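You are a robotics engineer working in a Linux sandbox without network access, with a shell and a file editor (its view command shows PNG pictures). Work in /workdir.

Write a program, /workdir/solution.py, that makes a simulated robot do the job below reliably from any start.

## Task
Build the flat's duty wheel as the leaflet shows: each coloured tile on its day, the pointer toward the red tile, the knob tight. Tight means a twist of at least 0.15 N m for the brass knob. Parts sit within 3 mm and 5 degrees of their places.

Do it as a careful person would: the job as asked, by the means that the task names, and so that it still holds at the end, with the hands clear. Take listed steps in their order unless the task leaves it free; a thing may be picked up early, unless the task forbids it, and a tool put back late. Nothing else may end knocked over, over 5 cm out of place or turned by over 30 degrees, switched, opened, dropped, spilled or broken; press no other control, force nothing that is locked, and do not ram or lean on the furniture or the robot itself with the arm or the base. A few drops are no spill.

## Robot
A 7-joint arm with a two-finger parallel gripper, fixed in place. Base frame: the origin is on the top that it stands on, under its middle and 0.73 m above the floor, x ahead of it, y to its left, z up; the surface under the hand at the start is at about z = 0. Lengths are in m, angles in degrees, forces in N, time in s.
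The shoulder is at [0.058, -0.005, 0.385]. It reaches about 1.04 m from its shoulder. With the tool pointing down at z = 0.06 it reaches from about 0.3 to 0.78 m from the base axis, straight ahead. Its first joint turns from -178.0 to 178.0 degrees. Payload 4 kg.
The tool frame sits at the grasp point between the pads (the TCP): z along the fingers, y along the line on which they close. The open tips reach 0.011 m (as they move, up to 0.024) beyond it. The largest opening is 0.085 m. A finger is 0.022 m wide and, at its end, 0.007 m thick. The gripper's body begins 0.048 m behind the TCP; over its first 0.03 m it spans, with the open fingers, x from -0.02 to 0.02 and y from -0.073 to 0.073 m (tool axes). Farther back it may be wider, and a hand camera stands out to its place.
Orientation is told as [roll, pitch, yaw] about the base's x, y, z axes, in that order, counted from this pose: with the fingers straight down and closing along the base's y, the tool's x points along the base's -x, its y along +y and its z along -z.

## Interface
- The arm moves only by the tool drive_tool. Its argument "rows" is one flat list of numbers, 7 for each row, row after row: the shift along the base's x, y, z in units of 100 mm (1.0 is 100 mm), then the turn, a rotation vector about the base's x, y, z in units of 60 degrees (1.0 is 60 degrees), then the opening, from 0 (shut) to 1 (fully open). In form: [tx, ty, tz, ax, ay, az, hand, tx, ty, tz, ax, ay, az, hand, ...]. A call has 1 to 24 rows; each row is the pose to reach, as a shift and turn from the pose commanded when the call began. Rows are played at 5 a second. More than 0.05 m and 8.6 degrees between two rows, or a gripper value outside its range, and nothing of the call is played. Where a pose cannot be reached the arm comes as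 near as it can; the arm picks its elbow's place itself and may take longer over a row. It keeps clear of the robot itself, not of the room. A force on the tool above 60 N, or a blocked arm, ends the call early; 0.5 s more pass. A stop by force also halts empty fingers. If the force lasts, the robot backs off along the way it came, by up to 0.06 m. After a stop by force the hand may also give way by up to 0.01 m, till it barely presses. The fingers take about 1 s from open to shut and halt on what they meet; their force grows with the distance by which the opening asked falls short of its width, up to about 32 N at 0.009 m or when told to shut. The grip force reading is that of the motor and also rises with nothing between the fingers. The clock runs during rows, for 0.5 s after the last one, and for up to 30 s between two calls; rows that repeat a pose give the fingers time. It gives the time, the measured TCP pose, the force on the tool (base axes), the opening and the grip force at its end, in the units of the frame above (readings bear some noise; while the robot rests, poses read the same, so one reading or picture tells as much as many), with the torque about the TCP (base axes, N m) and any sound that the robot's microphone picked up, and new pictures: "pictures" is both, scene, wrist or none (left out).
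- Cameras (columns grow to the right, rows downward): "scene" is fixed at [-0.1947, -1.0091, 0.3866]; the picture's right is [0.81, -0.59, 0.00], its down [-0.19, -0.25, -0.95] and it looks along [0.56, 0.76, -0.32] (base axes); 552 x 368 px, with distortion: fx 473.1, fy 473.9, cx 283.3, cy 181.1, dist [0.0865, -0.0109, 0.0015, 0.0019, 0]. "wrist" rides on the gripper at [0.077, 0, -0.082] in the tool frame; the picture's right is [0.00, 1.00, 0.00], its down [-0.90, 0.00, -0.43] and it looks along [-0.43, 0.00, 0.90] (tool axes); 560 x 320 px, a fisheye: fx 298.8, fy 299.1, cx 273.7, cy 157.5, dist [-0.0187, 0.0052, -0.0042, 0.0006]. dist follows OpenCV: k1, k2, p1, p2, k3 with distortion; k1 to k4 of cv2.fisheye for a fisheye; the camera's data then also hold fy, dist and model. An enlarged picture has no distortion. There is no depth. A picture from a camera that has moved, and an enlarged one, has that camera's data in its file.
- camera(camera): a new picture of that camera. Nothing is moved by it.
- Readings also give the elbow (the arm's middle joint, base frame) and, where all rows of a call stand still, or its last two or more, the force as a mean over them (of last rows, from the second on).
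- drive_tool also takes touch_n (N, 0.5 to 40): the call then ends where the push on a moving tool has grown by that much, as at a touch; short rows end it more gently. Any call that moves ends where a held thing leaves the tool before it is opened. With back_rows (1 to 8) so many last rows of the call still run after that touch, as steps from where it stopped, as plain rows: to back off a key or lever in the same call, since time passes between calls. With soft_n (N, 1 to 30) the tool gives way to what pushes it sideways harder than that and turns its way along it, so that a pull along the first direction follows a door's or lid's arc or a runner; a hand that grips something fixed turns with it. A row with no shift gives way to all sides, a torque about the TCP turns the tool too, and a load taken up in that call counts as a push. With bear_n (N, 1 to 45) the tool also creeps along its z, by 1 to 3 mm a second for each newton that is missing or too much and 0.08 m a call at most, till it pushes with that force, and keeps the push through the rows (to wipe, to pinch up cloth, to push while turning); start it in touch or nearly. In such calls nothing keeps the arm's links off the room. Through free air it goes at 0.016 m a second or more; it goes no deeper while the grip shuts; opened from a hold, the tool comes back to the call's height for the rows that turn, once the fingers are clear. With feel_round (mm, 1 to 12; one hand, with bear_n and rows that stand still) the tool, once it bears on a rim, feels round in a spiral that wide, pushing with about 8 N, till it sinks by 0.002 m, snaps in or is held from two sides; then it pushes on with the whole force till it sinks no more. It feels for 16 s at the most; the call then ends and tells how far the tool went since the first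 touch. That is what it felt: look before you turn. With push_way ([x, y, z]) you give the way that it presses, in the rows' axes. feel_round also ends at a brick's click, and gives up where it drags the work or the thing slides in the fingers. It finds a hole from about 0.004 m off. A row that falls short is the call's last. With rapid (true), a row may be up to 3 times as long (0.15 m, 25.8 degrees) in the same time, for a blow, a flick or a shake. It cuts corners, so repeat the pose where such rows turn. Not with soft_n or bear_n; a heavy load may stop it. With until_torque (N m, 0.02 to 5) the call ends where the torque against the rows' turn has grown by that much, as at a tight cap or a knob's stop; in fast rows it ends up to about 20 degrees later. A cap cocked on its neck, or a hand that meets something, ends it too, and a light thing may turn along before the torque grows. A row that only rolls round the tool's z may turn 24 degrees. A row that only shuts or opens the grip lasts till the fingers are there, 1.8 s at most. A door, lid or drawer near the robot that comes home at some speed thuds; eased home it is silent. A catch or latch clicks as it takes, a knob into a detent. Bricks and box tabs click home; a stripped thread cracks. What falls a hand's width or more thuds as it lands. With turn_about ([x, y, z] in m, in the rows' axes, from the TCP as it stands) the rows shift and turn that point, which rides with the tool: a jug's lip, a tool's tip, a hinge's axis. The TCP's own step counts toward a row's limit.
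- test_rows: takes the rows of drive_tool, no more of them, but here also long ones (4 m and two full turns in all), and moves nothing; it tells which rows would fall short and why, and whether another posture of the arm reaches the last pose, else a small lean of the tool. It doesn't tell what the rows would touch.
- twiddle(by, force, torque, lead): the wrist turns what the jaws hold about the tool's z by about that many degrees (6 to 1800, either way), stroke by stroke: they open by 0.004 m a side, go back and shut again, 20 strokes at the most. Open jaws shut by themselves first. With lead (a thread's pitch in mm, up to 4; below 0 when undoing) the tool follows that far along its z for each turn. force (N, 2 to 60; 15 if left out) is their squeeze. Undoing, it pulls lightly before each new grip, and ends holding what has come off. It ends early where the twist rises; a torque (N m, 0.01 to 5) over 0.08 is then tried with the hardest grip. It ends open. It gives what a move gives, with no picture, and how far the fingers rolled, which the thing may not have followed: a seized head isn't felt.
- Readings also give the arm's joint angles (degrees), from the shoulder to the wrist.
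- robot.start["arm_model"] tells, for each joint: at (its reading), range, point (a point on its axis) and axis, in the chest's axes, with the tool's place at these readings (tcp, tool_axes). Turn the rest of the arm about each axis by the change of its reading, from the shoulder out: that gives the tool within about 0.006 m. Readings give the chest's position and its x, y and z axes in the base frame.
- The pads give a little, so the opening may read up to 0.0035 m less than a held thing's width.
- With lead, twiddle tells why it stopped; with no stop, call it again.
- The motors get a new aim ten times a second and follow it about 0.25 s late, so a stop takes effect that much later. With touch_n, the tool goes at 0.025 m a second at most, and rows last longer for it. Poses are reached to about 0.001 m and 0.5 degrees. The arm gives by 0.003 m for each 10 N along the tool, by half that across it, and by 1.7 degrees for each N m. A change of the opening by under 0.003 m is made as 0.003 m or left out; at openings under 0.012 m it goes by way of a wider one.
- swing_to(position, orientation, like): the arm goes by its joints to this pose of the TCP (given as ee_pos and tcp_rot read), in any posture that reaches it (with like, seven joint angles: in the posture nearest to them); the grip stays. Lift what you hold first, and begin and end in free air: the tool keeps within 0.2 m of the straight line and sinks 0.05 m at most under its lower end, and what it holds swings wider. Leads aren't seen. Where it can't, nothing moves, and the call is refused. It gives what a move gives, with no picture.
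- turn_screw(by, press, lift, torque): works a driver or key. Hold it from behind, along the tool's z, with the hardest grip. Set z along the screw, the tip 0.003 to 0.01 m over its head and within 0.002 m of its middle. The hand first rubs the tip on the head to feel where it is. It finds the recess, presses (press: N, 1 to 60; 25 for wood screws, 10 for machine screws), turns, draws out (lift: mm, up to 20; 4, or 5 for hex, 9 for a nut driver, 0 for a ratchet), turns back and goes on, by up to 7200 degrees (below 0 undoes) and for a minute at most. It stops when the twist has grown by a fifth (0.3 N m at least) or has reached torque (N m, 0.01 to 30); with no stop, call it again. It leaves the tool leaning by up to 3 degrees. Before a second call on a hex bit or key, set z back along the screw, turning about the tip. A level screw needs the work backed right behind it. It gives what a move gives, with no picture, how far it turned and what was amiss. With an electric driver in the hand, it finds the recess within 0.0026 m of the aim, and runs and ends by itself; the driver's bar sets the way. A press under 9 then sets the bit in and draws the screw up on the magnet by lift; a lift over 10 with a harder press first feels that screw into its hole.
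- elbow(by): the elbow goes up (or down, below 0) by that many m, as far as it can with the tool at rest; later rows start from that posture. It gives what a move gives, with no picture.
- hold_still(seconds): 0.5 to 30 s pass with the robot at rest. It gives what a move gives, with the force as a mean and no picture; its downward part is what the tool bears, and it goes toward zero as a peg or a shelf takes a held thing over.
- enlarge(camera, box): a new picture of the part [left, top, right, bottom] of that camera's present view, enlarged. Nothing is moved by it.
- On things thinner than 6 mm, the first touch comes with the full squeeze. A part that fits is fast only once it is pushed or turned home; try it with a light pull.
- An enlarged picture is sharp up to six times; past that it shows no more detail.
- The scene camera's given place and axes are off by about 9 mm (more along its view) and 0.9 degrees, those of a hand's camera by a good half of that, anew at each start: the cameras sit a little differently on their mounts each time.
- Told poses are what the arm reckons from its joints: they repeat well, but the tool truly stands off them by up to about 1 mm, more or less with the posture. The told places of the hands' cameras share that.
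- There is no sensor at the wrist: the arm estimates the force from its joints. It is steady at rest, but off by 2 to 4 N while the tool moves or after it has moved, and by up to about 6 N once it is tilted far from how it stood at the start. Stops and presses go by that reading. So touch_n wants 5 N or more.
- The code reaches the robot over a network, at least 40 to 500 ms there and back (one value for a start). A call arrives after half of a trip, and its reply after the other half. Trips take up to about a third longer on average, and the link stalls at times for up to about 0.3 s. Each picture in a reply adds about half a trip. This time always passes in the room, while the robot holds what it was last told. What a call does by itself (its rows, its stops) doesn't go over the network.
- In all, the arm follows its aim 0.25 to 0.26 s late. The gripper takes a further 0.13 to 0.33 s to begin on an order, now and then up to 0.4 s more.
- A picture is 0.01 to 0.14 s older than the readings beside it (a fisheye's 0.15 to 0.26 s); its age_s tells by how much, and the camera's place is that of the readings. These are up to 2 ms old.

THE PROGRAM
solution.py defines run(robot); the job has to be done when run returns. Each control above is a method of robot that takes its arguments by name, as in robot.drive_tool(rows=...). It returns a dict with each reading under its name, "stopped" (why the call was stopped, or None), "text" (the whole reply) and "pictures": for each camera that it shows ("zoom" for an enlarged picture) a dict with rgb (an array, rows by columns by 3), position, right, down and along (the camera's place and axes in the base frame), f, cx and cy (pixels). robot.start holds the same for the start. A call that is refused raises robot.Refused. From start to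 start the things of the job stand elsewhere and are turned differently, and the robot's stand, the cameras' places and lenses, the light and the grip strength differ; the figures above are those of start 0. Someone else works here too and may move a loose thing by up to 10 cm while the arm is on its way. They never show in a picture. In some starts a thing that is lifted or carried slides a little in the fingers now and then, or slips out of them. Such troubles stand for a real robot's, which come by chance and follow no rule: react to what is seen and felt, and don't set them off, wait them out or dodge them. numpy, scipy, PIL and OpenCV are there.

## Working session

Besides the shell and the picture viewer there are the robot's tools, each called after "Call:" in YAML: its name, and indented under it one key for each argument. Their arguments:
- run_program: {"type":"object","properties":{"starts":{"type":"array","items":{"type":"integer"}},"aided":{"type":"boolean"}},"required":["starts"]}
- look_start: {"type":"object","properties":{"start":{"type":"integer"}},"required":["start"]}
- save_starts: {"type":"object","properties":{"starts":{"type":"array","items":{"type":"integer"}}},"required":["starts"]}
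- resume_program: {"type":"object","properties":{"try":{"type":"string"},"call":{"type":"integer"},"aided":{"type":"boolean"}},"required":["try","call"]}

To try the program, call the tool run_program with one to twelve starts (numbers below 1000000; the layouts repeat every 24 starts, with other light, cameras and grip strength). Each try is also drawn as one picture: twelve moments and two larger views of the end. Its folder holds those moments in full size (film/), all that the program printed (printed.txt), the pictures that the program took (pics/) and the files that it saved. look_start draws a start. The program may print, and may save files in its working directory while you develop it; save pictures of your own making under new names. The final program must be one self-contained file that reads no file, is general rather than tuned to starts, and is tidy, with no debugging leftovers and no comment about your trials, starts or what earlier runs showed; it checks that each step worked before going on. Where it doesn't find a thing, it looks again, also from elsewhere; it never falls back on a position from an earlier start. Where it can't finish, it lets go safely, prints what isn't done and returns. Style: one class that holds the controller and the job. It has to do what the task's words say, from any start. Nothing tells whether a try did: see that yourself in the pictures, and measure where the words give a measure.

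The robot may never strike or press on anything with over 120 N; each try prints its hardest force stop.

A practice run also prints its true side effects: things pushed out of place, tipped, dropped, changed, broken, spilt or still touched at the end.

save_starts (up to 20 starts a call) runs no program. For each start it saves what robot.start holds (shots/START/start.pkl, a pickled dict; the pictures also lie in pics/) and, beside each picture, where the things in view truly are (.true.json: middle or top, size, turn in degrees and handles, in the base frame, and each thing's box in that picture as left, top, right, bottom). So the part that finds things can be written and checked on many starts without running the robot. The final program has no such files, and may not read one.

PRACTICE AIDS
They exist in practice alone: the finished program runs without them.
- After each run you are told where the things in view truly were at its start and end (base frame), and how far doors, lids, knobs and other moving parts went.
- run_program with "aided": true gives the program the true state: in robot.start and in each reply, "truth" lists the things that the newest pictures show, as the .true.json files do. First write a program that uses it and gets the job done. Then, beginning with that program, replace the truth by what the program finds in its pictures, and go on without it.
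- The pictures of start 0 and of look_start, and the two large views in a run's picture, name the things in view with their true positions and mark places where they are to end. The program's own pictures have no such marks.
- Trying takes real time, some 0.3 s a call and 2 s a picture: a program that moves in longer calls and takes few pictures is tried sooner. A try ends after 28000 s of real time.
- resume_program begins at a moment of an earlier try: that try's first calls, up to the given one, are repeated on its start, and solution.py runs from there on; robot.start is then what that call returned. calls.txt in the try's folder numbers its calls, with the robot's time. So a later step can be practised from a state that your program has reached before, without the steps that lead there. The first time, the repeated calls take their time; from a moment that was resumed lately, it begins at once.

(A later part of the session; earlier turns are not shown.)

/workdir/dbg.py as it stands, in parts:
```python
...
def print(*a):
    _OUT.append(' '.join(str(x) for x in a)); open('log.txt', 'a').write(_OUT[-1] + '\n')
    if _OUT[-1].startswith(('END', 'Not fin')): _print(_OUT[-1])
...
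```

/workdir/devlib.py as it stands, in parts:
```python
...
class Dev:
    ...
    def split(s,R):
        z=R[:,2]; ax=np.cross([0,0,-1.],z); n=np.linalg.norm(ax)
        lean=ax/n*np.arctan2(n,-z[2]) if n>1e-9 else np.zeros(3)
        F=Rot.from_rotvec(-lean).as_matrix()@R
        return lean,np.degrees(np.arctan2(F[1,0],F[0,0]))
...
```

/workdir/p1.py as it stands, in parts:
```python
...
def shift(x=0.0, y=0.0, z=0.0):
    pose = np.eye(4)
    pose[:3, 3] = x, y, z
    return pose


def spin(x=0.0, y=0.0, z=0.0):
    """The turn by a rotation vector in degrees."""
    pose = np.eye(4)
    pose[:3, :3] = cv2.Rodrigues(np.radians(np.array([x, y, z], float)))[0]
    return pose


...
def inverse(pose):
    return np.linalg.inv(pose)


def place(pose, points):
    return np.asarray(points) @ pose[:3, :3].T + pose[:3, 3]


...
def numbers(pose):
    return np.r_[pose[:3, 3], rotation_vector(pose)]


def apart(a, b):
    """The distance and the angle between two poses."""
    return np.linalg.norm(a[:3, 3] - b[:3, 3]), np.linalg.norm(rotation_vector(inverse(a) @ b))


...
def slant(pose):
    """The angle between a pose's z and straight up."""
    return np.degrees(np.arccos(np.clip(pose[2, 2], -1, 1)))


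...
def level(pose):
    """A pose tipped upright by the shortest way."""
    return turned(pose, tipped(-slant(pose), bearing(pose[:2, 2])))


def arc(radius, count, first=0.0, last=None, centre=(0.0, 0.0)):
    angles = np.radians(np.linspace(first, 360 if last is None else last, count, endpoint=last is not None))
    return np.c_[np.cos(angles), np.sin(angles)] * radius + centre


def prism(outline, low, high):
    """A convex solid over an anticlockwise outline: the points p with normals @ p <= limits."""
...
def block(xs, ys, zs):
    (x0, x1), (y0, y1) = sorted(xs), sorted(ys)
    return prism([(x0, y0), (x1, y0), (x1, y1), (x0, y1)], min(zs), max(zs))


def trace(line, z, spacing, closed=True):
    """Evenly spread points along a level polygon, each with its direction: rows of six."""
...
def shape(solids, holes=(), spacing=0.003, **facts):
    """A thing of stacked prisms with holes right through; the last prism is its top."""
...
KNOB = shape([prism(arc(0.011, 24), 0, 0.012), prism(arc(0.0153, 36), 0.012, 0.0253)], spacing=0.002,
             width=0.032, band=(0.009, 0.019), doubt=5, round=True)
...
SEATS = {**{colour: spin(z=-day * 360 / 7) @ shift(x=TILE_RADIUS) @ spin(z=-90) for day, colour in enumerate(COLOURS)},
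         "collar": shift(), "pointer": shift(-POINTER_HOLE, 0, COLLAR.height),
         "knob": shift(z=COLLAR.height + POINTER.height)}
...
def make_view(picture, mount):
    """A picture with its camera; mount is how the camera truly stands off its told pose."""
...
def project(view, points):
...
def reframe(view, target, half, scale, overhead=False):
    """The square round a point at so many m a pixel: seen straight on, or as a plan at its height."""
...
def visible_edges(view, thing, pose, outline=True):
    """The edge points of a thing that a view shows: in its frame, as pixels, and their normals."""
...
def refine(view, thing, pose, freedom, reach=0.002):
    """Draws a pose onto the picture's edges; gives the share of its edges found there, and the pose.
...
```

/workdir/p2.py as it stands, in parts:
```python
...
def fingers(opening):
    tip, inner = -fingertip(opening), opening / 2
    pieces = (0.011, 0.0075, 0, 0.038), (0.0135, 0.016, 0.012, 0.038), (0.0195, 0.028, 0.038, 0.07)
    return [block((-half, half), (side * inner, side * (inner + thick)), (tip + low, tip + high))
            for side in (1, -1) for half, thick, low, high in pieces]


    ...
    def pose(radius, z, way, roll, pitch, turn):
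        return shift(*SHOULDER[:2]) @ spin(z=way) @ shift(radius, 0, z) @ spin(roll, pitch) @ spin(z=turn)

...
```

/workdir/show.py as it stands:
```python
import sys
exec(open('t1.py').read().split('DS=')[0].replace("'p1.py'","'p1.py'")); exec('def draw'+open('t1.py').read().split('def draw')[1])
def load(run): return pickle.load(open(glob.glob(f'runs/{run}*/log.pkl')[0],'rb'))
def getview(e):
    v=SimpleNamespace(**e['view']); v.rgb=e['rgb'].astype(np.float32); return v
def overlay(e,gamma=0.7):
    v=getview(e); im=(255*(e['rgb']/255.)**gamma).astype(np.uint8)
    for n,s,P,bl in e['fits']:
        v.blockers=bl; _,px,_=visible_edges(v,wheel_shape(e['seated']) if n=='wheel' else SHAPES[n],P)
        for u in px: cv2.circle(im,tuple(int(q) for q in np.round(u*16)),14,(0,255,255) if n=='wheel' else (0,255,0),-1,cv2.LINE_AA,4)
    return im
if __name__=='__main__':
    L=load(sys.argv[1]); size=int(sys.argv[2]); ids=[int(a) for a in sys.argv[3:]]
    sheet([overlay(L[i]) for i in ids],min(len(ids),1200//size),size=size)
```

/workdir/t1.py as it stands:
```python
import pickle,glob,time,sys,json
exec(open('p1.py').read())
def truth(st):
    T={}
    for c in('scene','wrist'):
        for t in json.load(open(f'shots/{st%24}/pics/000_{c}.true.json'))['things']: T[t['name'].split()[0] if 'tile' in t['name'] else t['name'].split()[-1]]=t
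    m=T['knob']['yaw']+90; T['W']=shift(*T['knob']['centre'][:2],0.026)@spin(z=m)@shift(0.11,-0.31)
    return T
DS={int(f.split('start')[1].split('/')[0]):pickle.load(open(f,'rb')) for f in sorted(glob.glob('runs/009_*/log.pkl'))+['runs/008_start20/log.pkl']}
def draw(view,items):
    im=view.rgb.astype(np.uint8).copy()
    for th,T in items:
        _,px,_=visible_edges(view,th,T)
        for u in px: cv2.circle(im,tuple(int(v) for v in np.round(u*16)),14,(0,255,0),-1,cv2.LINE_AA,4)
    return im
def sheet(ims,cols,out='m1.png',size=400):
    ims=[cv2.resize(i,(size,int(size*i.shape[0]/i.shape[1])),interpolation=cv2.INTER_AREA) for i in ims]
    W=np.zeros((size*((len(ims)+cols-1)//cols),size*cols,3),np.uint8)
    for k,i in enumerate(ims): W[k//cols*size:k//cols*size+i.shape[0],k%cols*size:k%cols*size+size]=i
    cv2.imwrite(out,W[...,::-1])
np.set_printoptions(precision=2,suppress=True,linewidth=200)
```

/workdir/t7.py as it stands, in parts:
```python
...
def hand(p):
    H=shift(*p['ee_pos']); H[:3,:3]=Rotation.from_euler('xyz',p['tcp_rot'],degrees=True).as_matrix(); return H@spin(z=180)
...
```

```bash
cd /workdir && cat > t8.py <<'E'
exec(open('t1.py').read().split('DS=')[0]); exec('def draw'+open('t1.py').read().split('def draw')[1]); exec(open('p2.py').read())
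def wire(im,v,P,s,c=(0,255,0)):
    o=s.outline; n=len(o)
    segs=[(np.r_[o[i],z],np.r_[o[(i+1)%n],z]) for i in range(n) for z in(s.low,s.high)]+[(np.r_[q,s.low],np.r_[q,s.high]) for q in o]
    for a,b in segs:
        u=project(v,place(P,np.linspace(a,b,12))); cv2.polylines(im,[np.clip(u,-3000,3000).round().astype(np.int32)],False,c,1,cv2.LINE_AA)
ims=[]
for p,H in pickle.load(open('runs/013_start0/hand.pkl','rb')):
    v=make_view(p,np.eye(4)); im=(255*(p['rgb']/255.)**0.55).astype(np.uint8)
    for s in fingers(.068): wire(im,v,H,s,(255,0,0))
    for s in (block((-0.02, 0.02), (-0.073, 0.073), (0.048, 0.08)), block((-0.07, 0.105), (-0.04, 0.04), (0.066, 0.12)),block((0, 0.09), (-0.05, 0.05), (0.12, 0.2))): wire(im,v,H,s)
    ims.append(im); print(im.shape, v.focal/np.linalg.norm(H[:3,3]-v.pose[:3,3]))
sheet(ims,3,size=520)
E
python3 t8.py
```

```text
(372, 552, 3) [1163.25 1163.25]
(372, 552, 3) [1163.53 1163.53]
(372, 552, 3) [1163.48 1163.48]
```

View /workdir/m1.png

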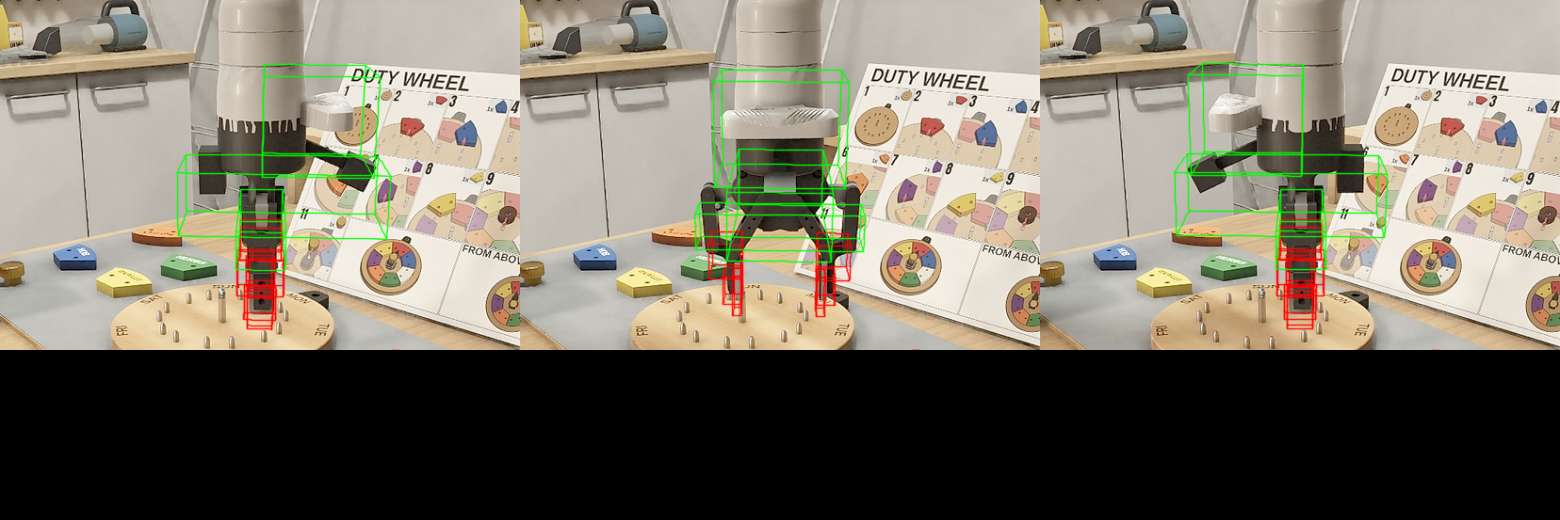

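```bash
cd /workdir; for s in 9 4; do echo == $s; f=runs/012_start$s/printed.txt; grep -n "knob" $f | head -22 | cut -c1-230; grep -A7 "twiddle" $f | head -16| cut -c1-260; done
```

```text
== 9
21:  #9 survey {'purple': '[572.6 -170.1 7.8 y-53.5 t0.0]', 'green': '[425.4 205.2 8.4 y-133.9 t0.0]', 'white': '[649.5 -252.0 14.9 y150.7 t0.0]', 'yellow': '[325.8 137.0 16.1 y-149.1 t0.0]', 'red': '[678.8 -77.9 12.5 y-79.4 t0.0]
23:  #10 survey {'purple': '[568.5 -169.1 4.8 y-54.5 t0.0]', 'green': '[425.4 205.2 8.4 y-133.9 t0.0]', 'white': '[652.9 -254.8 18.0 y151.2 t0.0]', 'yellow': '[325.8 137.0 16.1 y-149.1 t0.0]', 'red': '[680.4 -81.2 17.8 y-78.3 t0.0
409:  plan knob ('[145.8 117.4 38.3 y0.0 t28.0]', -54, '[8.9 0.0 -35.3 y0.0 t28.0]', 0.048)
411:  #68 knob 0.74 [140.5 120.0 8.7 y0.7 t2.4] hsv [34.96  0.83  0.19]  
412:  plan knob ('[150.6 120.0 44.7 y-0.0 t28.0]', -53, '[8.9 -0.0 -35.3 y-0.0 t28.0]', 0.048)
417:take ['knob'] True t367
424:  plan knob ('[267.5 204.6 42.3 y45.0 t0.2]', 0, '[0.0 0.0 -33.0 y-0.0 t0.0]', 0.048)
426:  #69 knob 0.86 [267.9 204.3 10.2 y41.6 t1.9] hsv [33.11  0.87  0.24]  
427:  plan knob ('[268.3 205.0 43.4 y45.0 t0.1]', 0, '[0.0 0.0 -33.0 y-0.0 t0.0]', 0.048)
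432:take ['knob'] True t386
434:  #70 knob 0.60 [431.7 -20.6 78.9 y-4.1 t25.6] hsv [28.81  0.86  0.32] inhand [-5.4 0.5 -31.4 y0.4 t25.6] was [0.0 0.0 -33.0 y-0.0 t0.0] seat [-3.5 4.7 25.0 y-49.5 t25.6]
438:  #71 knob 0.55 [429.9 -20.5 78.7 y-4.2 t41.6] hsv [28.61  0.86  0.28] inhand [-12.9 0.8 -29.7 y0.3 t41.6] was [-5.4 0.5 -31.4 y0.4 t25.6] seat [-4.5 6.2 24.8 y-49.5 t41.6]
442:  #72 knob 0.54 [445.4 -24.1 76.3 y-3.6 t25.6] hsv [28.08  0.88  0.29] inhand [-4.9 -0.8 -30.2 y0.3 t25.6] was [-12.9 0.8 -29.7 y0.3 t41.6] seat [3.9 -7.5 22.4 y-49.0 t25.6]
446:  #73 knob 0.51 [429.4 -20.3 78.0 y-4.4 t43.7] hsv [28.86  0.86  0.27] inhand [-13.7 -0.6 -29.3 y0.6 t43.7] was [-4.9 -0.8 -30.2 y0.3 t25.6] seat [-4.9 6.5 24.1 y-49.8 t43.7]
450:  #74 knob 0.49 [436.9 -22.4 78.7 y-5.0 t46.6] hsv [29.44  0.86  0.25] inhand [-13.5 -1.4 -27.3 y1.0 t46.7] was [-13.7 -0.6 -29.3 y0.6 t43.7] seat [-1.0 -0.4 24.8 y-50.3 t46.6]
454:  #75 knob 0.60 [439.3 -21.8 74.4 y-5.1 t46.2] hsv [27.54  0.86  0.25] inhand [-10.9 -1.6 -25.1 y0.3 t46.3] was [-11.8 -1.2 -27.3 y0.4 t43.7] seat [1.0 -1.5 20.5 y-50.5 t46.2]
470:  plan knob ('[606.7 -105.5 48.4 y-15.0 t0.2]', -4, '[0.0 0.0 -33.0 y0.0 t0.0]', 0.048)
472:  #78 knob 0.90 [618.0 -107.5 10.0 y-13.0 t1.2] hsv [38.22  0.77  0.53]  
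473:  plan knob ('[618.4 -107.6 43.0 y-15.0 t0.0]', -4, '[0.0 0.0 -33.0 y-0.0 t0.0]', 0.048)
475:  #79 knob 0.89 [617.9 -107.2 9.3 y-14.8 t1.3] hsv [40.76  0.71  0.75]  
476:  plan knob ('[618.4 -107.4 42.3 y-15.0 t0.0]', -4, '[0.0 0.0 -33.0 y0.0 t0.0]', 0.048)
481:take ['knob'] True t425
  twiddle {'by': 720, 'force': 15, 'torque': 0.25, 'lead': 1.25} None {'fingers rolled': 720.0, 'strokes': 5, 'ee_pos': [0.4384, -0.0213, 0.0952], 'tcp_rot': [-0.6, -0.6, -6.0], 'opening': 0.0473, 'clock': 483.6, 'contact_force': [-1.0, -0.4, -1.2]} []
  twiddle {'by': 720, 'force': 15, 'torque': 0.25, 'lead': 1.25} None {'fingers rolled': 720.0, 'strokes': 5, 'ee_pos': [0.4381, -0.0205, 0.093], 'tcp_rot': [-1.0, 0.0, -6.2], 'opening': 0.0473, 'clock': 544.4, 'contact_force': [-0.5, 0.3, -0.3]} []
  twiddle {'by': 720, 'force': 15, 'torque': 0.25, 'lead': 1.25} None {'fingers rolled': 720.0, 'strokes': 5, 'ee_pos': [0.4389, -0.0213, 0.0906], 'tcp_rot': [-1.2, 0.0, -6.4], 'opening': 0.0473, 'clock': 606.7, 'contact_force': [-0.8, -0.5, -0.4]} []
  twiddle {'by': 720, 'force': 15, 'torque': 0.25, 'lead': 1.25} the twist at the wrist rose to the torque asked for {'fingers rolled': 2.0, 'strokes': 2, 'ee_pos': [0.4393, -0.0212, 0.0906], 'tcp_rot': [-0.5, -0.3, -15.6], 'opening': 0.0473, 'clock': 619.5, '
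tighten [] True t620
    t621 play n2  [439.3 -21.2 90.6 y164.4 t0.6] err 0.0 0.0 F[-0.1, -0.8, -0.7] o0.0552 j7 -133.0 
    t622 play n5  [437.9 -20.3 165.9 y164.4 t0.6] err 1.2 0.0 F[-0.9, -1.0, -1.6] o0.0552 j7 -143.7 
  #82 wheel 0.75 [436.9 -21.4 25.0 y45.5 t0.3]
  #82 knob 0.64 [435.1 -20.0 57.8 y45.3 t0.1] hsv [31.35  0.86  0.27]  seat [-0.3 2.3 3.5 y-0.2 t0.1]
!! sits_right ['knob'] False t622
  plan knob ('[439.8 -21.5 87.2 y135.0 t0.6]', 138, '[0.0 0.0 -33.0 y0.0 t0.0]', 0.048)
== 4
21:  #9 survey {'purple': '[285.4 -476.5 8.2 y-98.9 t0.0]', 'yellow': '[285.1 -74.7 10.7 y-86.5 t0.0]', 'green': '[399.4 -81.8 8.9 y-153.9 t0.0]', 'red': '[379.4 -475.2 12.0 y-82.2 t0.0]', 'collar': '[119.9 -250.9 -0.5 y0.3 t0.0]'
23:  #10 survey {'purple': '[285.5 -473.8 2.8 y-99.8 t0.0]', 'yellow': '[285.1 -74.7 10.7 y-86.5 t0.0]', 'green': '[399.4 -81.8 8.9 y-153.9 t0.0]', 'red': '[380.3 -480.4 17.7 y-82.3 t0.0]', 'collar': '[119.9 -250.9 -0.5 y0.3 t0.0]
299:  plan knob ('[189.5 38.0 36.6 y15.0 t24.0]', -1, '[7.7 -0.0 -35.3 y-0.0 t24.0]', 0.048)
301:  #53 knob 0.76 [184.3 34.3 7.3 y0.7 t2.2] hsv [33.64  0.85  0.14]  
302:  plan knob ('[192.5 36.5 43.1 y15.0 t24.1]', 0, '[7.7 0.0 -35.3 y0.0 t24.0]', 0.048)
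307:take ['knob'] True t330
314:  plan knob ('[356.2 43.2 41.2 y15.0 t0.1]', 7, '[0.0 0.0 -33.0 y0.0 t0.0]', 0.048)
316:  #54 knob 0.92 [357.0 42.7 9.4 y10.1 t1.4] hsv [36.11  0.83  0.27]  
317:  plan knob ('[357.6 43.0 42.6 y15.0 t0.0]', 7, '[0.0 0.0 -33.0 y0.0 t0.0]', 0.048)
322:take ['knob'] True t351
324:  #55 knob 0.62 [291.3 -272.8 79.3 y-50.2 t25.7] hsv [33.92  0.84  0.27] inhand [-5.1 -0.5 -31.0 y-0.1 t25.8] was [0.0 0.0 -33.0 y0.0 t0.0] seat [-3.7 3.6 26.0 y-50.2 t25.7]
328:  #56 knob 0.58 [290.4 -270.1 79.6 y-50.3 t44.2] hsv [33.5   0.82  0.29] inhand [-12.9 -0.6 -28.3 y-0.3 t44.3] was [-5.1 -0.5 -31.0 y-0.1 t25.8] seat [-4.9 6.0 26.3 y-50.2 t44.2]
332:  #57 knob 0.56 [296.8 -277.7 75.2 y-50.4 t36.5] hsv [28.2   0.82  0.3 ] inhand [-10.2 -0.5 -30.0 y-0.4 t36.6] was [-12.9 -0.6 -28.3 y-0.3 t44.3] seat [1.9 -1.8 21.9 y-50.3 t36.5]
336:  #58 knob 0.59 [296.0 -276.4 69.2 y-50.1 t36.1] hsv [30.67  0.84  0.25] inhand [-9.6 -0.7 -30.1 y-0.5 t36.0] was [-10.2 -0.5 -30.0 y-0.4 t36.6] seat [0.8 -0.6 15.9 y-50.1 t36.1]
344:!! wiggle knob (0.0013,)
348:!! wiggle knob (0.002,)
352:!! wiggle knob (0.0013,)
357:  #59 knob 0.62 [298.3 -279.7 77.0 y-50.2 t29.0] hsv [31.82  0.87  0.19] inhand [-5.4 -0.2 -29.7 y-1.2 t29.0] was [-9.7 -0.6 -29.9 y-1.3 t36.6] seat [3.2 -3.6 23.7 y-50.1 t29.0]
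361:  #60 knob 0.57 [295.6 -276.5 76.7 y-49.7 t28.4] hsv [33.77  0.87  0.2 ] inhand [-5.4 -0.1 -29.5 y-1.4 t28.8] was [-5.4 -0.2 -29.7 y-1.2 t29.0] seat [0.3 -0.2 23.5 y-49.6 t28.4]
365:  #61 knob 0.62 [295.5 -276.8 69.1 y-49.6 t29.3] hsv [31.05  0.87  0.2 ] inhand [-5.4 -0.4 -29.2 y-2.2 t29.4] was [-5.4 -0.1 -29.5 y-2.3 t29.0] seat [0.1 -0.5 15.8 y-49.6 t29.3]
373:!! wiggle knob (0.0013,)
377:!! wiggle knob (0.002,)
  twiddle {'by': 720, 'force': 15, 'torque': 0.25, 'lead': 1.25} None {'fingers rolled': 720.0, 'strokes': 5, 'ee_pos': [0.3098, -0.3044, 0.0934], 'tcp_rot': [-0.7, 0.2, -50.0], 'opening': 0.0473, 'clock': 530.7, 'contact_force': [-0.6, 0.9, 0.1]} []
  twiddle {'by': 720, 'force': 15, 'torque': 0.25, 'lead': 1.25} None {'fingers rolled': 720.0, 'strokes': 5, 'ee_pos': [0.3101, -0.3052, 0.0913], 'tcp_rot': [0.0, 0.5, -50.3], 'opening': 0.0473, 'clock': 592.0, 'contact_force': [0.2, 1.0, 2.1]} []
  twiddle {'by': 720, 'force': 15, 'torque': 0.25, 'lead': 1.25} None {'fingers rolled': 720.0, 'strokes': 5, 'ee_pos': [0.3102, -0.3048, 0.0893], 'tcp_rot': [0.2, 0.5, -50.1], 'opening': 0.0473, 'clock': 654.5, 'contact_force': [1.0, 1.6, 1.1]} []
  twiddle {'by': 720, 'force': 15, 'torque': 0.25, 'lead': 1.25} the twist at the wrist rose to the torque asked for {'fingers rolled': 10.0, 'strokes': 2, 'ee_pos': [0.3104, -0.3051, 0.0892], 'tcp_rot': [0.0, 0.7, -60.9], 'opening': 0.0473, 'clock': 667.3, 'c
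tighten [] True t667
    t669 play n2  [310.4 -305.1 89.1 y119.1 t0.7] err 0.1 0.0 F[-0.1, 1.9, 0.5] o0.0553 j7 -130.9 
    t671 play n5  [310.8 -305.7 164.1 y119.1 t0.7] err 0.2 0.0 F[0.3, 2.9, -0.2] o0.0553 j7 -139.8 
  #70 wheel 0.65 [309.6 -305.6 25.0 y-0.1 t0.1]
  #70 knob 0.73 [308.6 -303.3 58.2 y0.5 t0.1] hsv [34.35  0.87  0.23]  seat [-1.1 2.3 5.1 y0.6 t0.1]
!! sits_right ['knob'] False t671
  plan knob ('[311.6 -305.9 86.5 y90.0 t0.6]', 141, '[0.0 0.0 -33.0 y0.0 t0.0]', 0.048)
```

```bash
cd /workdir && cat > t9.py <<'E'
import sys; sys.argv=['x']
exec(open('show.py').read().split("if __name__")[0])
ims=[]
for run,ids in (('012_start9',(69,70,82)),('012_start4',(54,55,70))):
    L=load(run)
    for i in ids:
        e=L[i]; v=getview(e); n,s,P,bl=[f for f in e['fits'] if f[0]=='knob'][0]
        if e['held']: P=e['hand']@e['grip']
        pv=reframe(v,place(P,KNOB.middle),0.035,0.07/380); im=(255*(pv.rgb/255.).clip(0,1)**0.55).astype(np.uint8)
        pv.blockers=bl; _,px,_=visible_edges(pv,KNOB,P)
        for u in px: cv2.circle(im,tuple(int(q) for q in np.round(u*16)),16,(0,255,0),-1,cv2.LINE_AA,4)
        ims.append(im)
sheet(ims,3,size=380)
E
python3 t9.py
```

```text
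(no output)
```

View /workdir/m1.png

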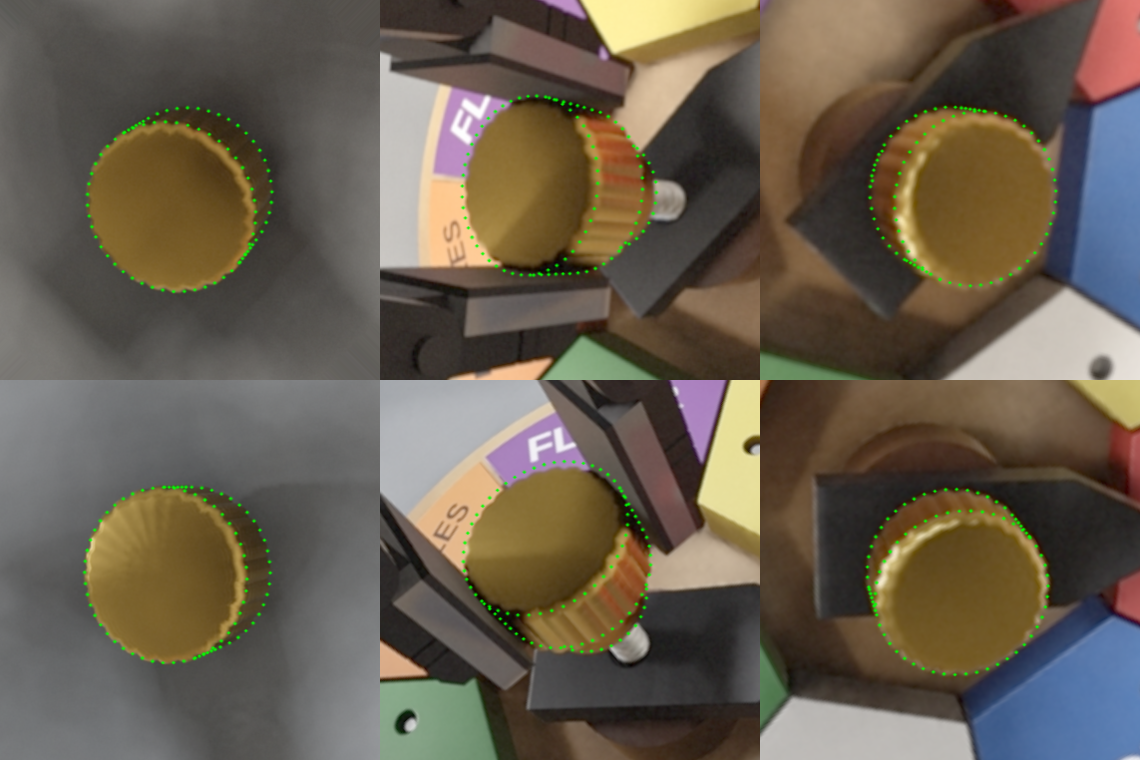

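```bash
cd /workdir && cat > t10.py <<'E'
import sys; sys.argv=['x']
exec(open('show.py').read().split("if __name__")[0])
V=[]
for run,ids in (('012_start9',(68,69,70,78,79,80,81,82)),('012_start4',(53,54,55,70)),('010_start0',None),('012_start20',None)):
    L=load(run)
    for i in ids or [k for k,e in enumerate(L) if any(f[0]=='knob' for f in e['fits'])][:7]:
        e=L[i]; v=getview(e); fs=[f for f in e['fits'] if f[0]=='knob']
        if not fs: continue
        n,s,P,bl=fs[0]; v.blockers=bl
        if e['held']:
            if slant(e['grip'])>3: continue
            kind='held'; P=e['hand']@e['grip']
        elif apart(e['wheel'],P)[0]<.05:
            kind='seat'; W=[f for f in e['fits'] if f[0]=='wheel']
            if not W: continue
            P=W[0][2]@SEATS['knob']
        else:
            if s<.6 or slant(P)>8: continue
            kind='free'; P=level(P); ray=P[:3,3]-v.pose[:3,3]; P=shift(*ray*(0.008-P[2,3])/ray[2])@P
        V.append((run[-2:],i,kind,v,P))
def model(rh,z1,z2,rc,zc,n=36):
    K=shape([prism(arc(0.011, 24), 0, z1), prism(arc(rh, n), z1, z2)], spacing=0.002)
    if rc: K.edges=np.vstack([K.edges,trace(arc(rc,n),zc,0.002)])
    return K
def ev(K,verbose=False):
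    out={}
    for run,i,kind,v,P in V:
        fr=(0.0004,0.0004,0.003,.1,.1,.1) if kind=='seat' else (0.004,0.004,0.002,.1,.1,.1)
        s,Q=refine(v,K,P,fr,0.0015); d=numbers(inverse(P)@Q)[:3]*1e3
        out.setdefault(kind,[]).append((s,*d))
        if verbose:
            tl=[refine(v,K,P@shift(z=.018)@spin(y=a)@shift(z=-.018),(0.004, 0.001, 0.003, 2, 5, 1),.002) for a in(-18,0,18)] if kind=='held' else []
            print(run,i,kind,round(s,2),d,[(round(a,2),round(slant(inverse(P)@b))) for a,b in tl])
    return ' '.join(f"{k}: s{np.mean(o,0)[0]:.2f} dz{np.mean(o,0)[3]:.1f}±{np.std(o,0)[3]:.1f}" for k,o in out.items())
if __name__=='__main__':
  print(ev(KNOB,True))
  for p in [(.0157,.012,.026,0,0),(.0157,.012,.0245,0,0),(.0157,.012,.0245,.0143,.026),(.0157,.013,.0245,.0143,.026),(.0157,.014,.0245,.0143,.026),(.016,.013,.0245,.0143,.026),(.0155,.013,.025,0,0),(.015,.013,.026,0,0),(.0155,.014,.025,0,0)]: print(p,ev(model(*p)))
E
python3 t10.py
```

```text
t9 68 free 0.62 [ 2.04 -0.04  1.25] []
t9 69 free 0.78 [1.56 0.29 2.23] []
t9 70 held 0.52 [-1.22  0.05 -2.38] [(np.float64(0.58), 3), (np.float64(0.54), 3), (np.float64(0.59), 26)]
t9 78 free 0.84 [0.99 0.03 1.64] []
t9 79 free 0.85 [ 1.02 -0.1   1.29] []
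t9 80 held 0.57 [-0.58 -0.05 -2.29] [(np.float64(0.56), 3), (np.float64(0.53), 3), (np.float64(0.58), 26)]
t9 81 held 0.58 [-0.06  0.08 -1.12] [(np.float64(0.49), 4), (np.float64(0.61), 2), (np.float64(0.52), 27)]
t9 82 seat 0.62 [0.3  1.47 2.95] []
t4 53 free 0.64 [ 0.4   0.11 -0.28] []
t4 54 free 0.89 [1.08 0.17 1.47] []
t4 55 held 0.54 [-0.17 -0.46 -1.59] [(np.float64(0.48), 4), (np.float64(0.57), 2), (np.float64(0.59), 26)]
t4 70 seat 0.6 [-0.41  1.49  2.35] []
t0 105 free 0.64 [1.36 0.04 0.72] []
t0 106 free 0.81 [1.32 0.16 2.05] []
t0 107 held 0.66 [-0.1   0.18 -1.71] [(np.float64(0.55), 4), (np.float64(0.57), 3), (np.float64(0.55), 24)]
t0 108 held 0.65 [ 0.32 -0.28 -0.14] [(np.float64(0.6), 6), (np.float64(0.65), 0), (np.float64(0.55), 26)]
t0 109 seat 0.75 [ 0.46 -1.47  1.72] []
20 64 free 0.65 [2.21 0.59 1.65] []
free: s0.75 dz1.3±0.7 held: s0.59 dz-1.5±0.8 seat: s0.66 dz2.3±0.5
(0.0157, 0.012, 0.026, 0, 0) free: s0.72 dz-3.2±0.7 held: s0.59 dz-4.6±0.7 seat: s0.75 dz0.7±1.8
(0.0157, 0.012, 0.0245, 0, 0) free: s0.83 dz-0.5±1.2 held: s0.63 dz-2.1±0.7 seat: s0.71 dz2.4±1.6
(0.0157, 0.012, 0.0245, 0.0143, 0.026) free: s0.76 dz-0.2±1.1 held: s0.67 dz-2.0±0.7 seat: s0.63 dz2.4±1.3
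(0.0157, 0.013, 0.0245, 0.0143, 0.026) free: s0.71 dz0.1±1.1 held: s0.64 dz-1.7±0.7 seat: s0.59 dz2.7±1.2
(0.0157, 0.014, 0.0245, 0.0143, 0.026) free: s0.68 dz0.2±1.0 held: s0.61 dz-1.8±0.7 seat: s0.55 dz2.8±1.2
(0.016, 0.013, 0.0245, 0.0143, 0.026) free: s0.70 dz-1.7±1.7 held: s0.61 dz-2.3±0.7 seat: s0.62 dz1.1±1.4
(0.0155, 0.013, 0.025, 0, 0) free: s0.78 dz0.9±0.6 held: s0.59 dz-1.6±0.7 seat: s0.66 dz1.8±0.4
(0.015, 0.013, 0.026, 0, 0) free: s0.67 dz2.8±1.4 held: s0.52 dz-1.2±1.7 seat: s0.59 dz0.9±1.4
(0.0155, 0.014, 0.025, 0, 0) free: s0.72 dz0.9±0.6 held: s0.53 dz-1.5±0.9 seat: s0.63 dz1.6±0.4
```

```bash
cd /workdir && for r in 010_start0 012_start9 012_start4 012_start20; do f=runs/$r/printed.txt; echo $r; grep calibrate $f | cut -c1-150; grep -E "#[0-9]+ wheel" $f | tail -n +8 | awk '{printf "%s/%s ", $6,$3}' | cut -c1-520; echo; grep height_over $f | awk '{printf "%s ", $2}' | cut -c1-300; echo; grep -E "#[0-9]+ (red|blue|white|green|orange|purple|yellow|collar|pointer).*\]  seat" $f | awk '{printf "%s:%s ", $2, $3; for(i=NF-4;i<=NF-1;i++) printf "%s ", $i; printf "| "}' | cut -c1-700; echo; done
```

```text
010_start0
calibrate True [ 1.37 -0.43  2.81] [0.1  0.18 0.04] [295.8 -325.1 25.7 y-0.3 t0.0]
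26.1/0.74 25.7/0.81 25.7/0.81 25.7/0.74 25.8/0.83 26.1/0.79 25.9/0.85 25.9/0.84 25.9/0.75 26.5/0.76 26.0/0.79 26.0/0.74 26.1/0.76 25.6/0.76 25.9/0.79 26.1/0.85 25.6/0.82 25.8/0.71 26.1/0.76 25.5/0.76 25.5/0.70 25.4/0.68 25.2/0.75 25.5/0.73 25.5/0.70 25.4/0.72 25.7/0.71 25.4/0.72 25.6/0.71 25.7/0.79 25.7/0.72 25.7/0.71 25.3/0.75 25.6/0.71 25.5/0.73 25.8/0.71 26.0/0.78 25.7/0.73 25.5/0.71 25.5/0.73 25.6/0.73 25.4/0.74 25.3/0.73 25.8/0.78 25.4/0.74 25.4/0.71 25.5/0.74 25.4/0.71 25.4/0.73 25.5/0.70 25.7/0.79 25.5/0.73 

0.0 -0.2 0.1 0.2 -0.0 0.1 0.3 -0.4 11.5 11.5 11.3 11.6 11.3 11.6 11.2 11.4 11.0 11.4 23.4 11.5 11.3 22.5 11.5 11.4 11.3 10.9 1.0 8.2 

red:0.84 [0.0 0.4 0.3 y0.0 | blue:0.84 [-1.4 -0.0 1.4 y0.6 | white:0.91 [-0.3 0.3 1.0 y0.1 | green:0.86 [-0.7 -0.4 0.5 y-0.2 | orange:0.88 [-0.8 -0.2 1.3 y-0.6 | purple:0.89 [-0.0 -0.5 0.7 y0.6 | yellow:0.90 [0.6 -0.4 1.7 y0.7 | collar:0.85 [0.5 -0.1 -0.1 y-2.5 | pointer:0.80 [-1.4 -0.8 -0.6 y0.1 | 

012_start9
calibrate True [ 2.88 -1.97  1.49] [ 0.32 -0.2   0.1 ] [437.5 -21.4 25.9 y45.1 t0.0]
26.1/0.69 25.6/0.80 26.0/0.73 26.1/0.71 26.2/0.72 25.8/0.72 25.9/0.73 25.8/0.77 25.7/0.76 26.2/0.68 25.9/0.73 25.6/0.70 25.9/0.80 25.9/0.82 25.4/0.81 25.6/0.69 25.7/0.64 26.2/0.73 25.4/0.71 25.9/0.65 26.3/0.68 25.7/0.68 26.1/0.65 26.2/0.70 26.0/0.69 26.2/0.65 25.6/0.67 25.7/0.68 25.9/0.65 25.8/0.68 25.7/0.68 26.1/0.65 26.5/0.69 25.3/0.68 25.6/0.62 25.6/0.60 25.5/0.64 25.6/0.62 25.9/0.61 26.6/0.70 25.5/0.63 25.8/0.63 25.8/0.62 25.5/0.63 25.9/0.62 25.6/0.60 26.3/0.72 25.5/0.64 25.9/0.62 25.0/0.75 29.1/0.31 25.8/0.65 

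-1.0 -0.2 0.6 -0.8 0.0 0.3 -0.2 0.0 -0.1 0.3 0.5 25.1 -1.2 11.0 0.7 7.1 

red:0.75 [-0.2 0.0 -0.5 y1.2 | blue:0.76 [-1.3 0.2 1.7 y0.9 | white:0.83 [-0.9 -0.0 2.0 y0.3 | green:0.80 [-1.2 -0.2 0.3 y0.4 | orange:0.74 [0.1 -0.4 1.7 y0.9 | purple:0.77 [-0.0 -0.3 0.7 y0.8 | yellow:0.76 [0.9 -0.1 2.8 y1.0 | yellow:0.83 [0.8 -0.3 1.9 y0.9 | yellow:0.75 [0.6 -0.3 3.0 y0.8 | yellow:0.78 [0.0 -0.2 1.8 y0.8 | yellow:0.77 [0.9 -0.2 2.7 y1.1 | yellow:0.82 [1.5 -0.8 1.9 y1.0 | yellow:0.75 [0.6 -0.4 2.6 y0.8 | yellow:0.78 [-0.3 -0.3 1.3 y0.9 | yellow:0.77 [0.7 -0.4 2.3 y0.9 | collar:0.73 [0.2 -0.2 -0.6 y-0.2 | pointer:0.69 [-0.7 0.0 1.7 y0.1 | 

012_start4
calibrate True [ 2.6  -1.17 -0.24] [-0.38 -0.19 -0.24] [295.2 -276.3 25.3 y-0.2 t0.0]
25.1/0.71 25.2/0.78 25.3/0.77 25.1/0.75 25.0/0.80 25.3/0.75 25.3/0.79 25.0/0.79 25.5/0.69 25.6/0.70 25.2/0.71 25.6/0.78 25.4/0.77 25.2/0.77 25.1/0.73 25.4/0.84 24.8/0.75 25.3/0.71 25.7/0.72 24.8/0.74 25.0/0.64 24.9/0.64 24.9/0.64 24.8/0.67 24.6/0.66 24.9/0.62 24.8/0.72 24.9/0.67 24.9/0.67 25.1/0.66 24.8/0.64 24.7/0.66 24.7/0.66 24.9/0.64 24.5/0.66 24.9/0.64 25.1/0.77 24.6/0.69 25.0/0.68 25.0/0.65 27.8/0.36 29.5/0.61 28.1/0.35 25.2/0.74 28.2/0.36 24.6/0.83 24.9/0.09 25.1/0.76 27.3/0.36 24.8/0.79 

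-0.6 0.3 0.3 -0.5 0.0 -0.2 0.4 -0.8 10.5 0.8 15.6 15.5 15.2 15.4 15.6 15.7 15.3 15.2 15.3 15.3 13.9 13.8 7.5 

red:0.85 [0.0 -0.0 -0.4 y0.2 | blue:0.80 [-1.0 0.3 1.3 y0.3 | white:0.86 [-1.1 -0.1 1.2 y-0.0 | green:0.82 [-0.2 -0.5 -0.4 y0.2 | orange:0.76 [-0.1 -0.5 0.9 y0.5 | purple:0.84 [0.2 0.1 0.5 y0.5 | yellow:0.82 [1.0 -0.6 1.6 y0.6 | collar:0.76 [0.4 -0.1 -0.4 y-1.4 | pointer:0.72 [-0.6 -0.4 0.9 y-0.2 | 

012_start20
calibrate True [ -3.     0.54 -12.93] [ 0.6  -0.19 -0.13] [294.8 -273.2 26.4 y-0.0 t0.0]
26.1/0.71 26.5/0.83 26.5/0.83 26.4/0.86 26.3/0.75 26.4/0.81 26.0/0.74 26.3/0.80 26.0/0.82 26.3/0.69 26.5/0.72 25.8/0.71 26.1/0.78 26.6/0.82 25.9/0.81 26.1/0.74 26.6/0.85 26.1/0.76 26.4/0.63 26.9/0.68 26.0/0.66 26.0/0.62 25.9/0.62 25.8/0.64 26.5/0.66 25.8/0.67 26.1/0.67 25.8/0.71 

-0.6 -0.4 0.8 -0.0 -0.0 0.6 0.8 -0.7 11.4 1.0 

red:0.76 [0.6 -0.1 0.3 y0.5 | blue:0.80 [0.0 -0.5 0.4 y0.6 | white:0.91 [-0.5 0.1 1.7 y0.4 | green:0.84 [-0.7 -0.1 -0.2 y0.2 | orange:0.82 [0.1 -0.2 2.0 y0.5 | purple:0.84 [0.2 -0.6 1.2 y0.5 | yellow:0.81 [1.2 -0.5 2.4 y-0.0 | collar:0.76 [-0.7 0.2 -0.6 y-1.2 | pointer:0.74 [-0.6 0.0 0.3 y-0.1 | 
```

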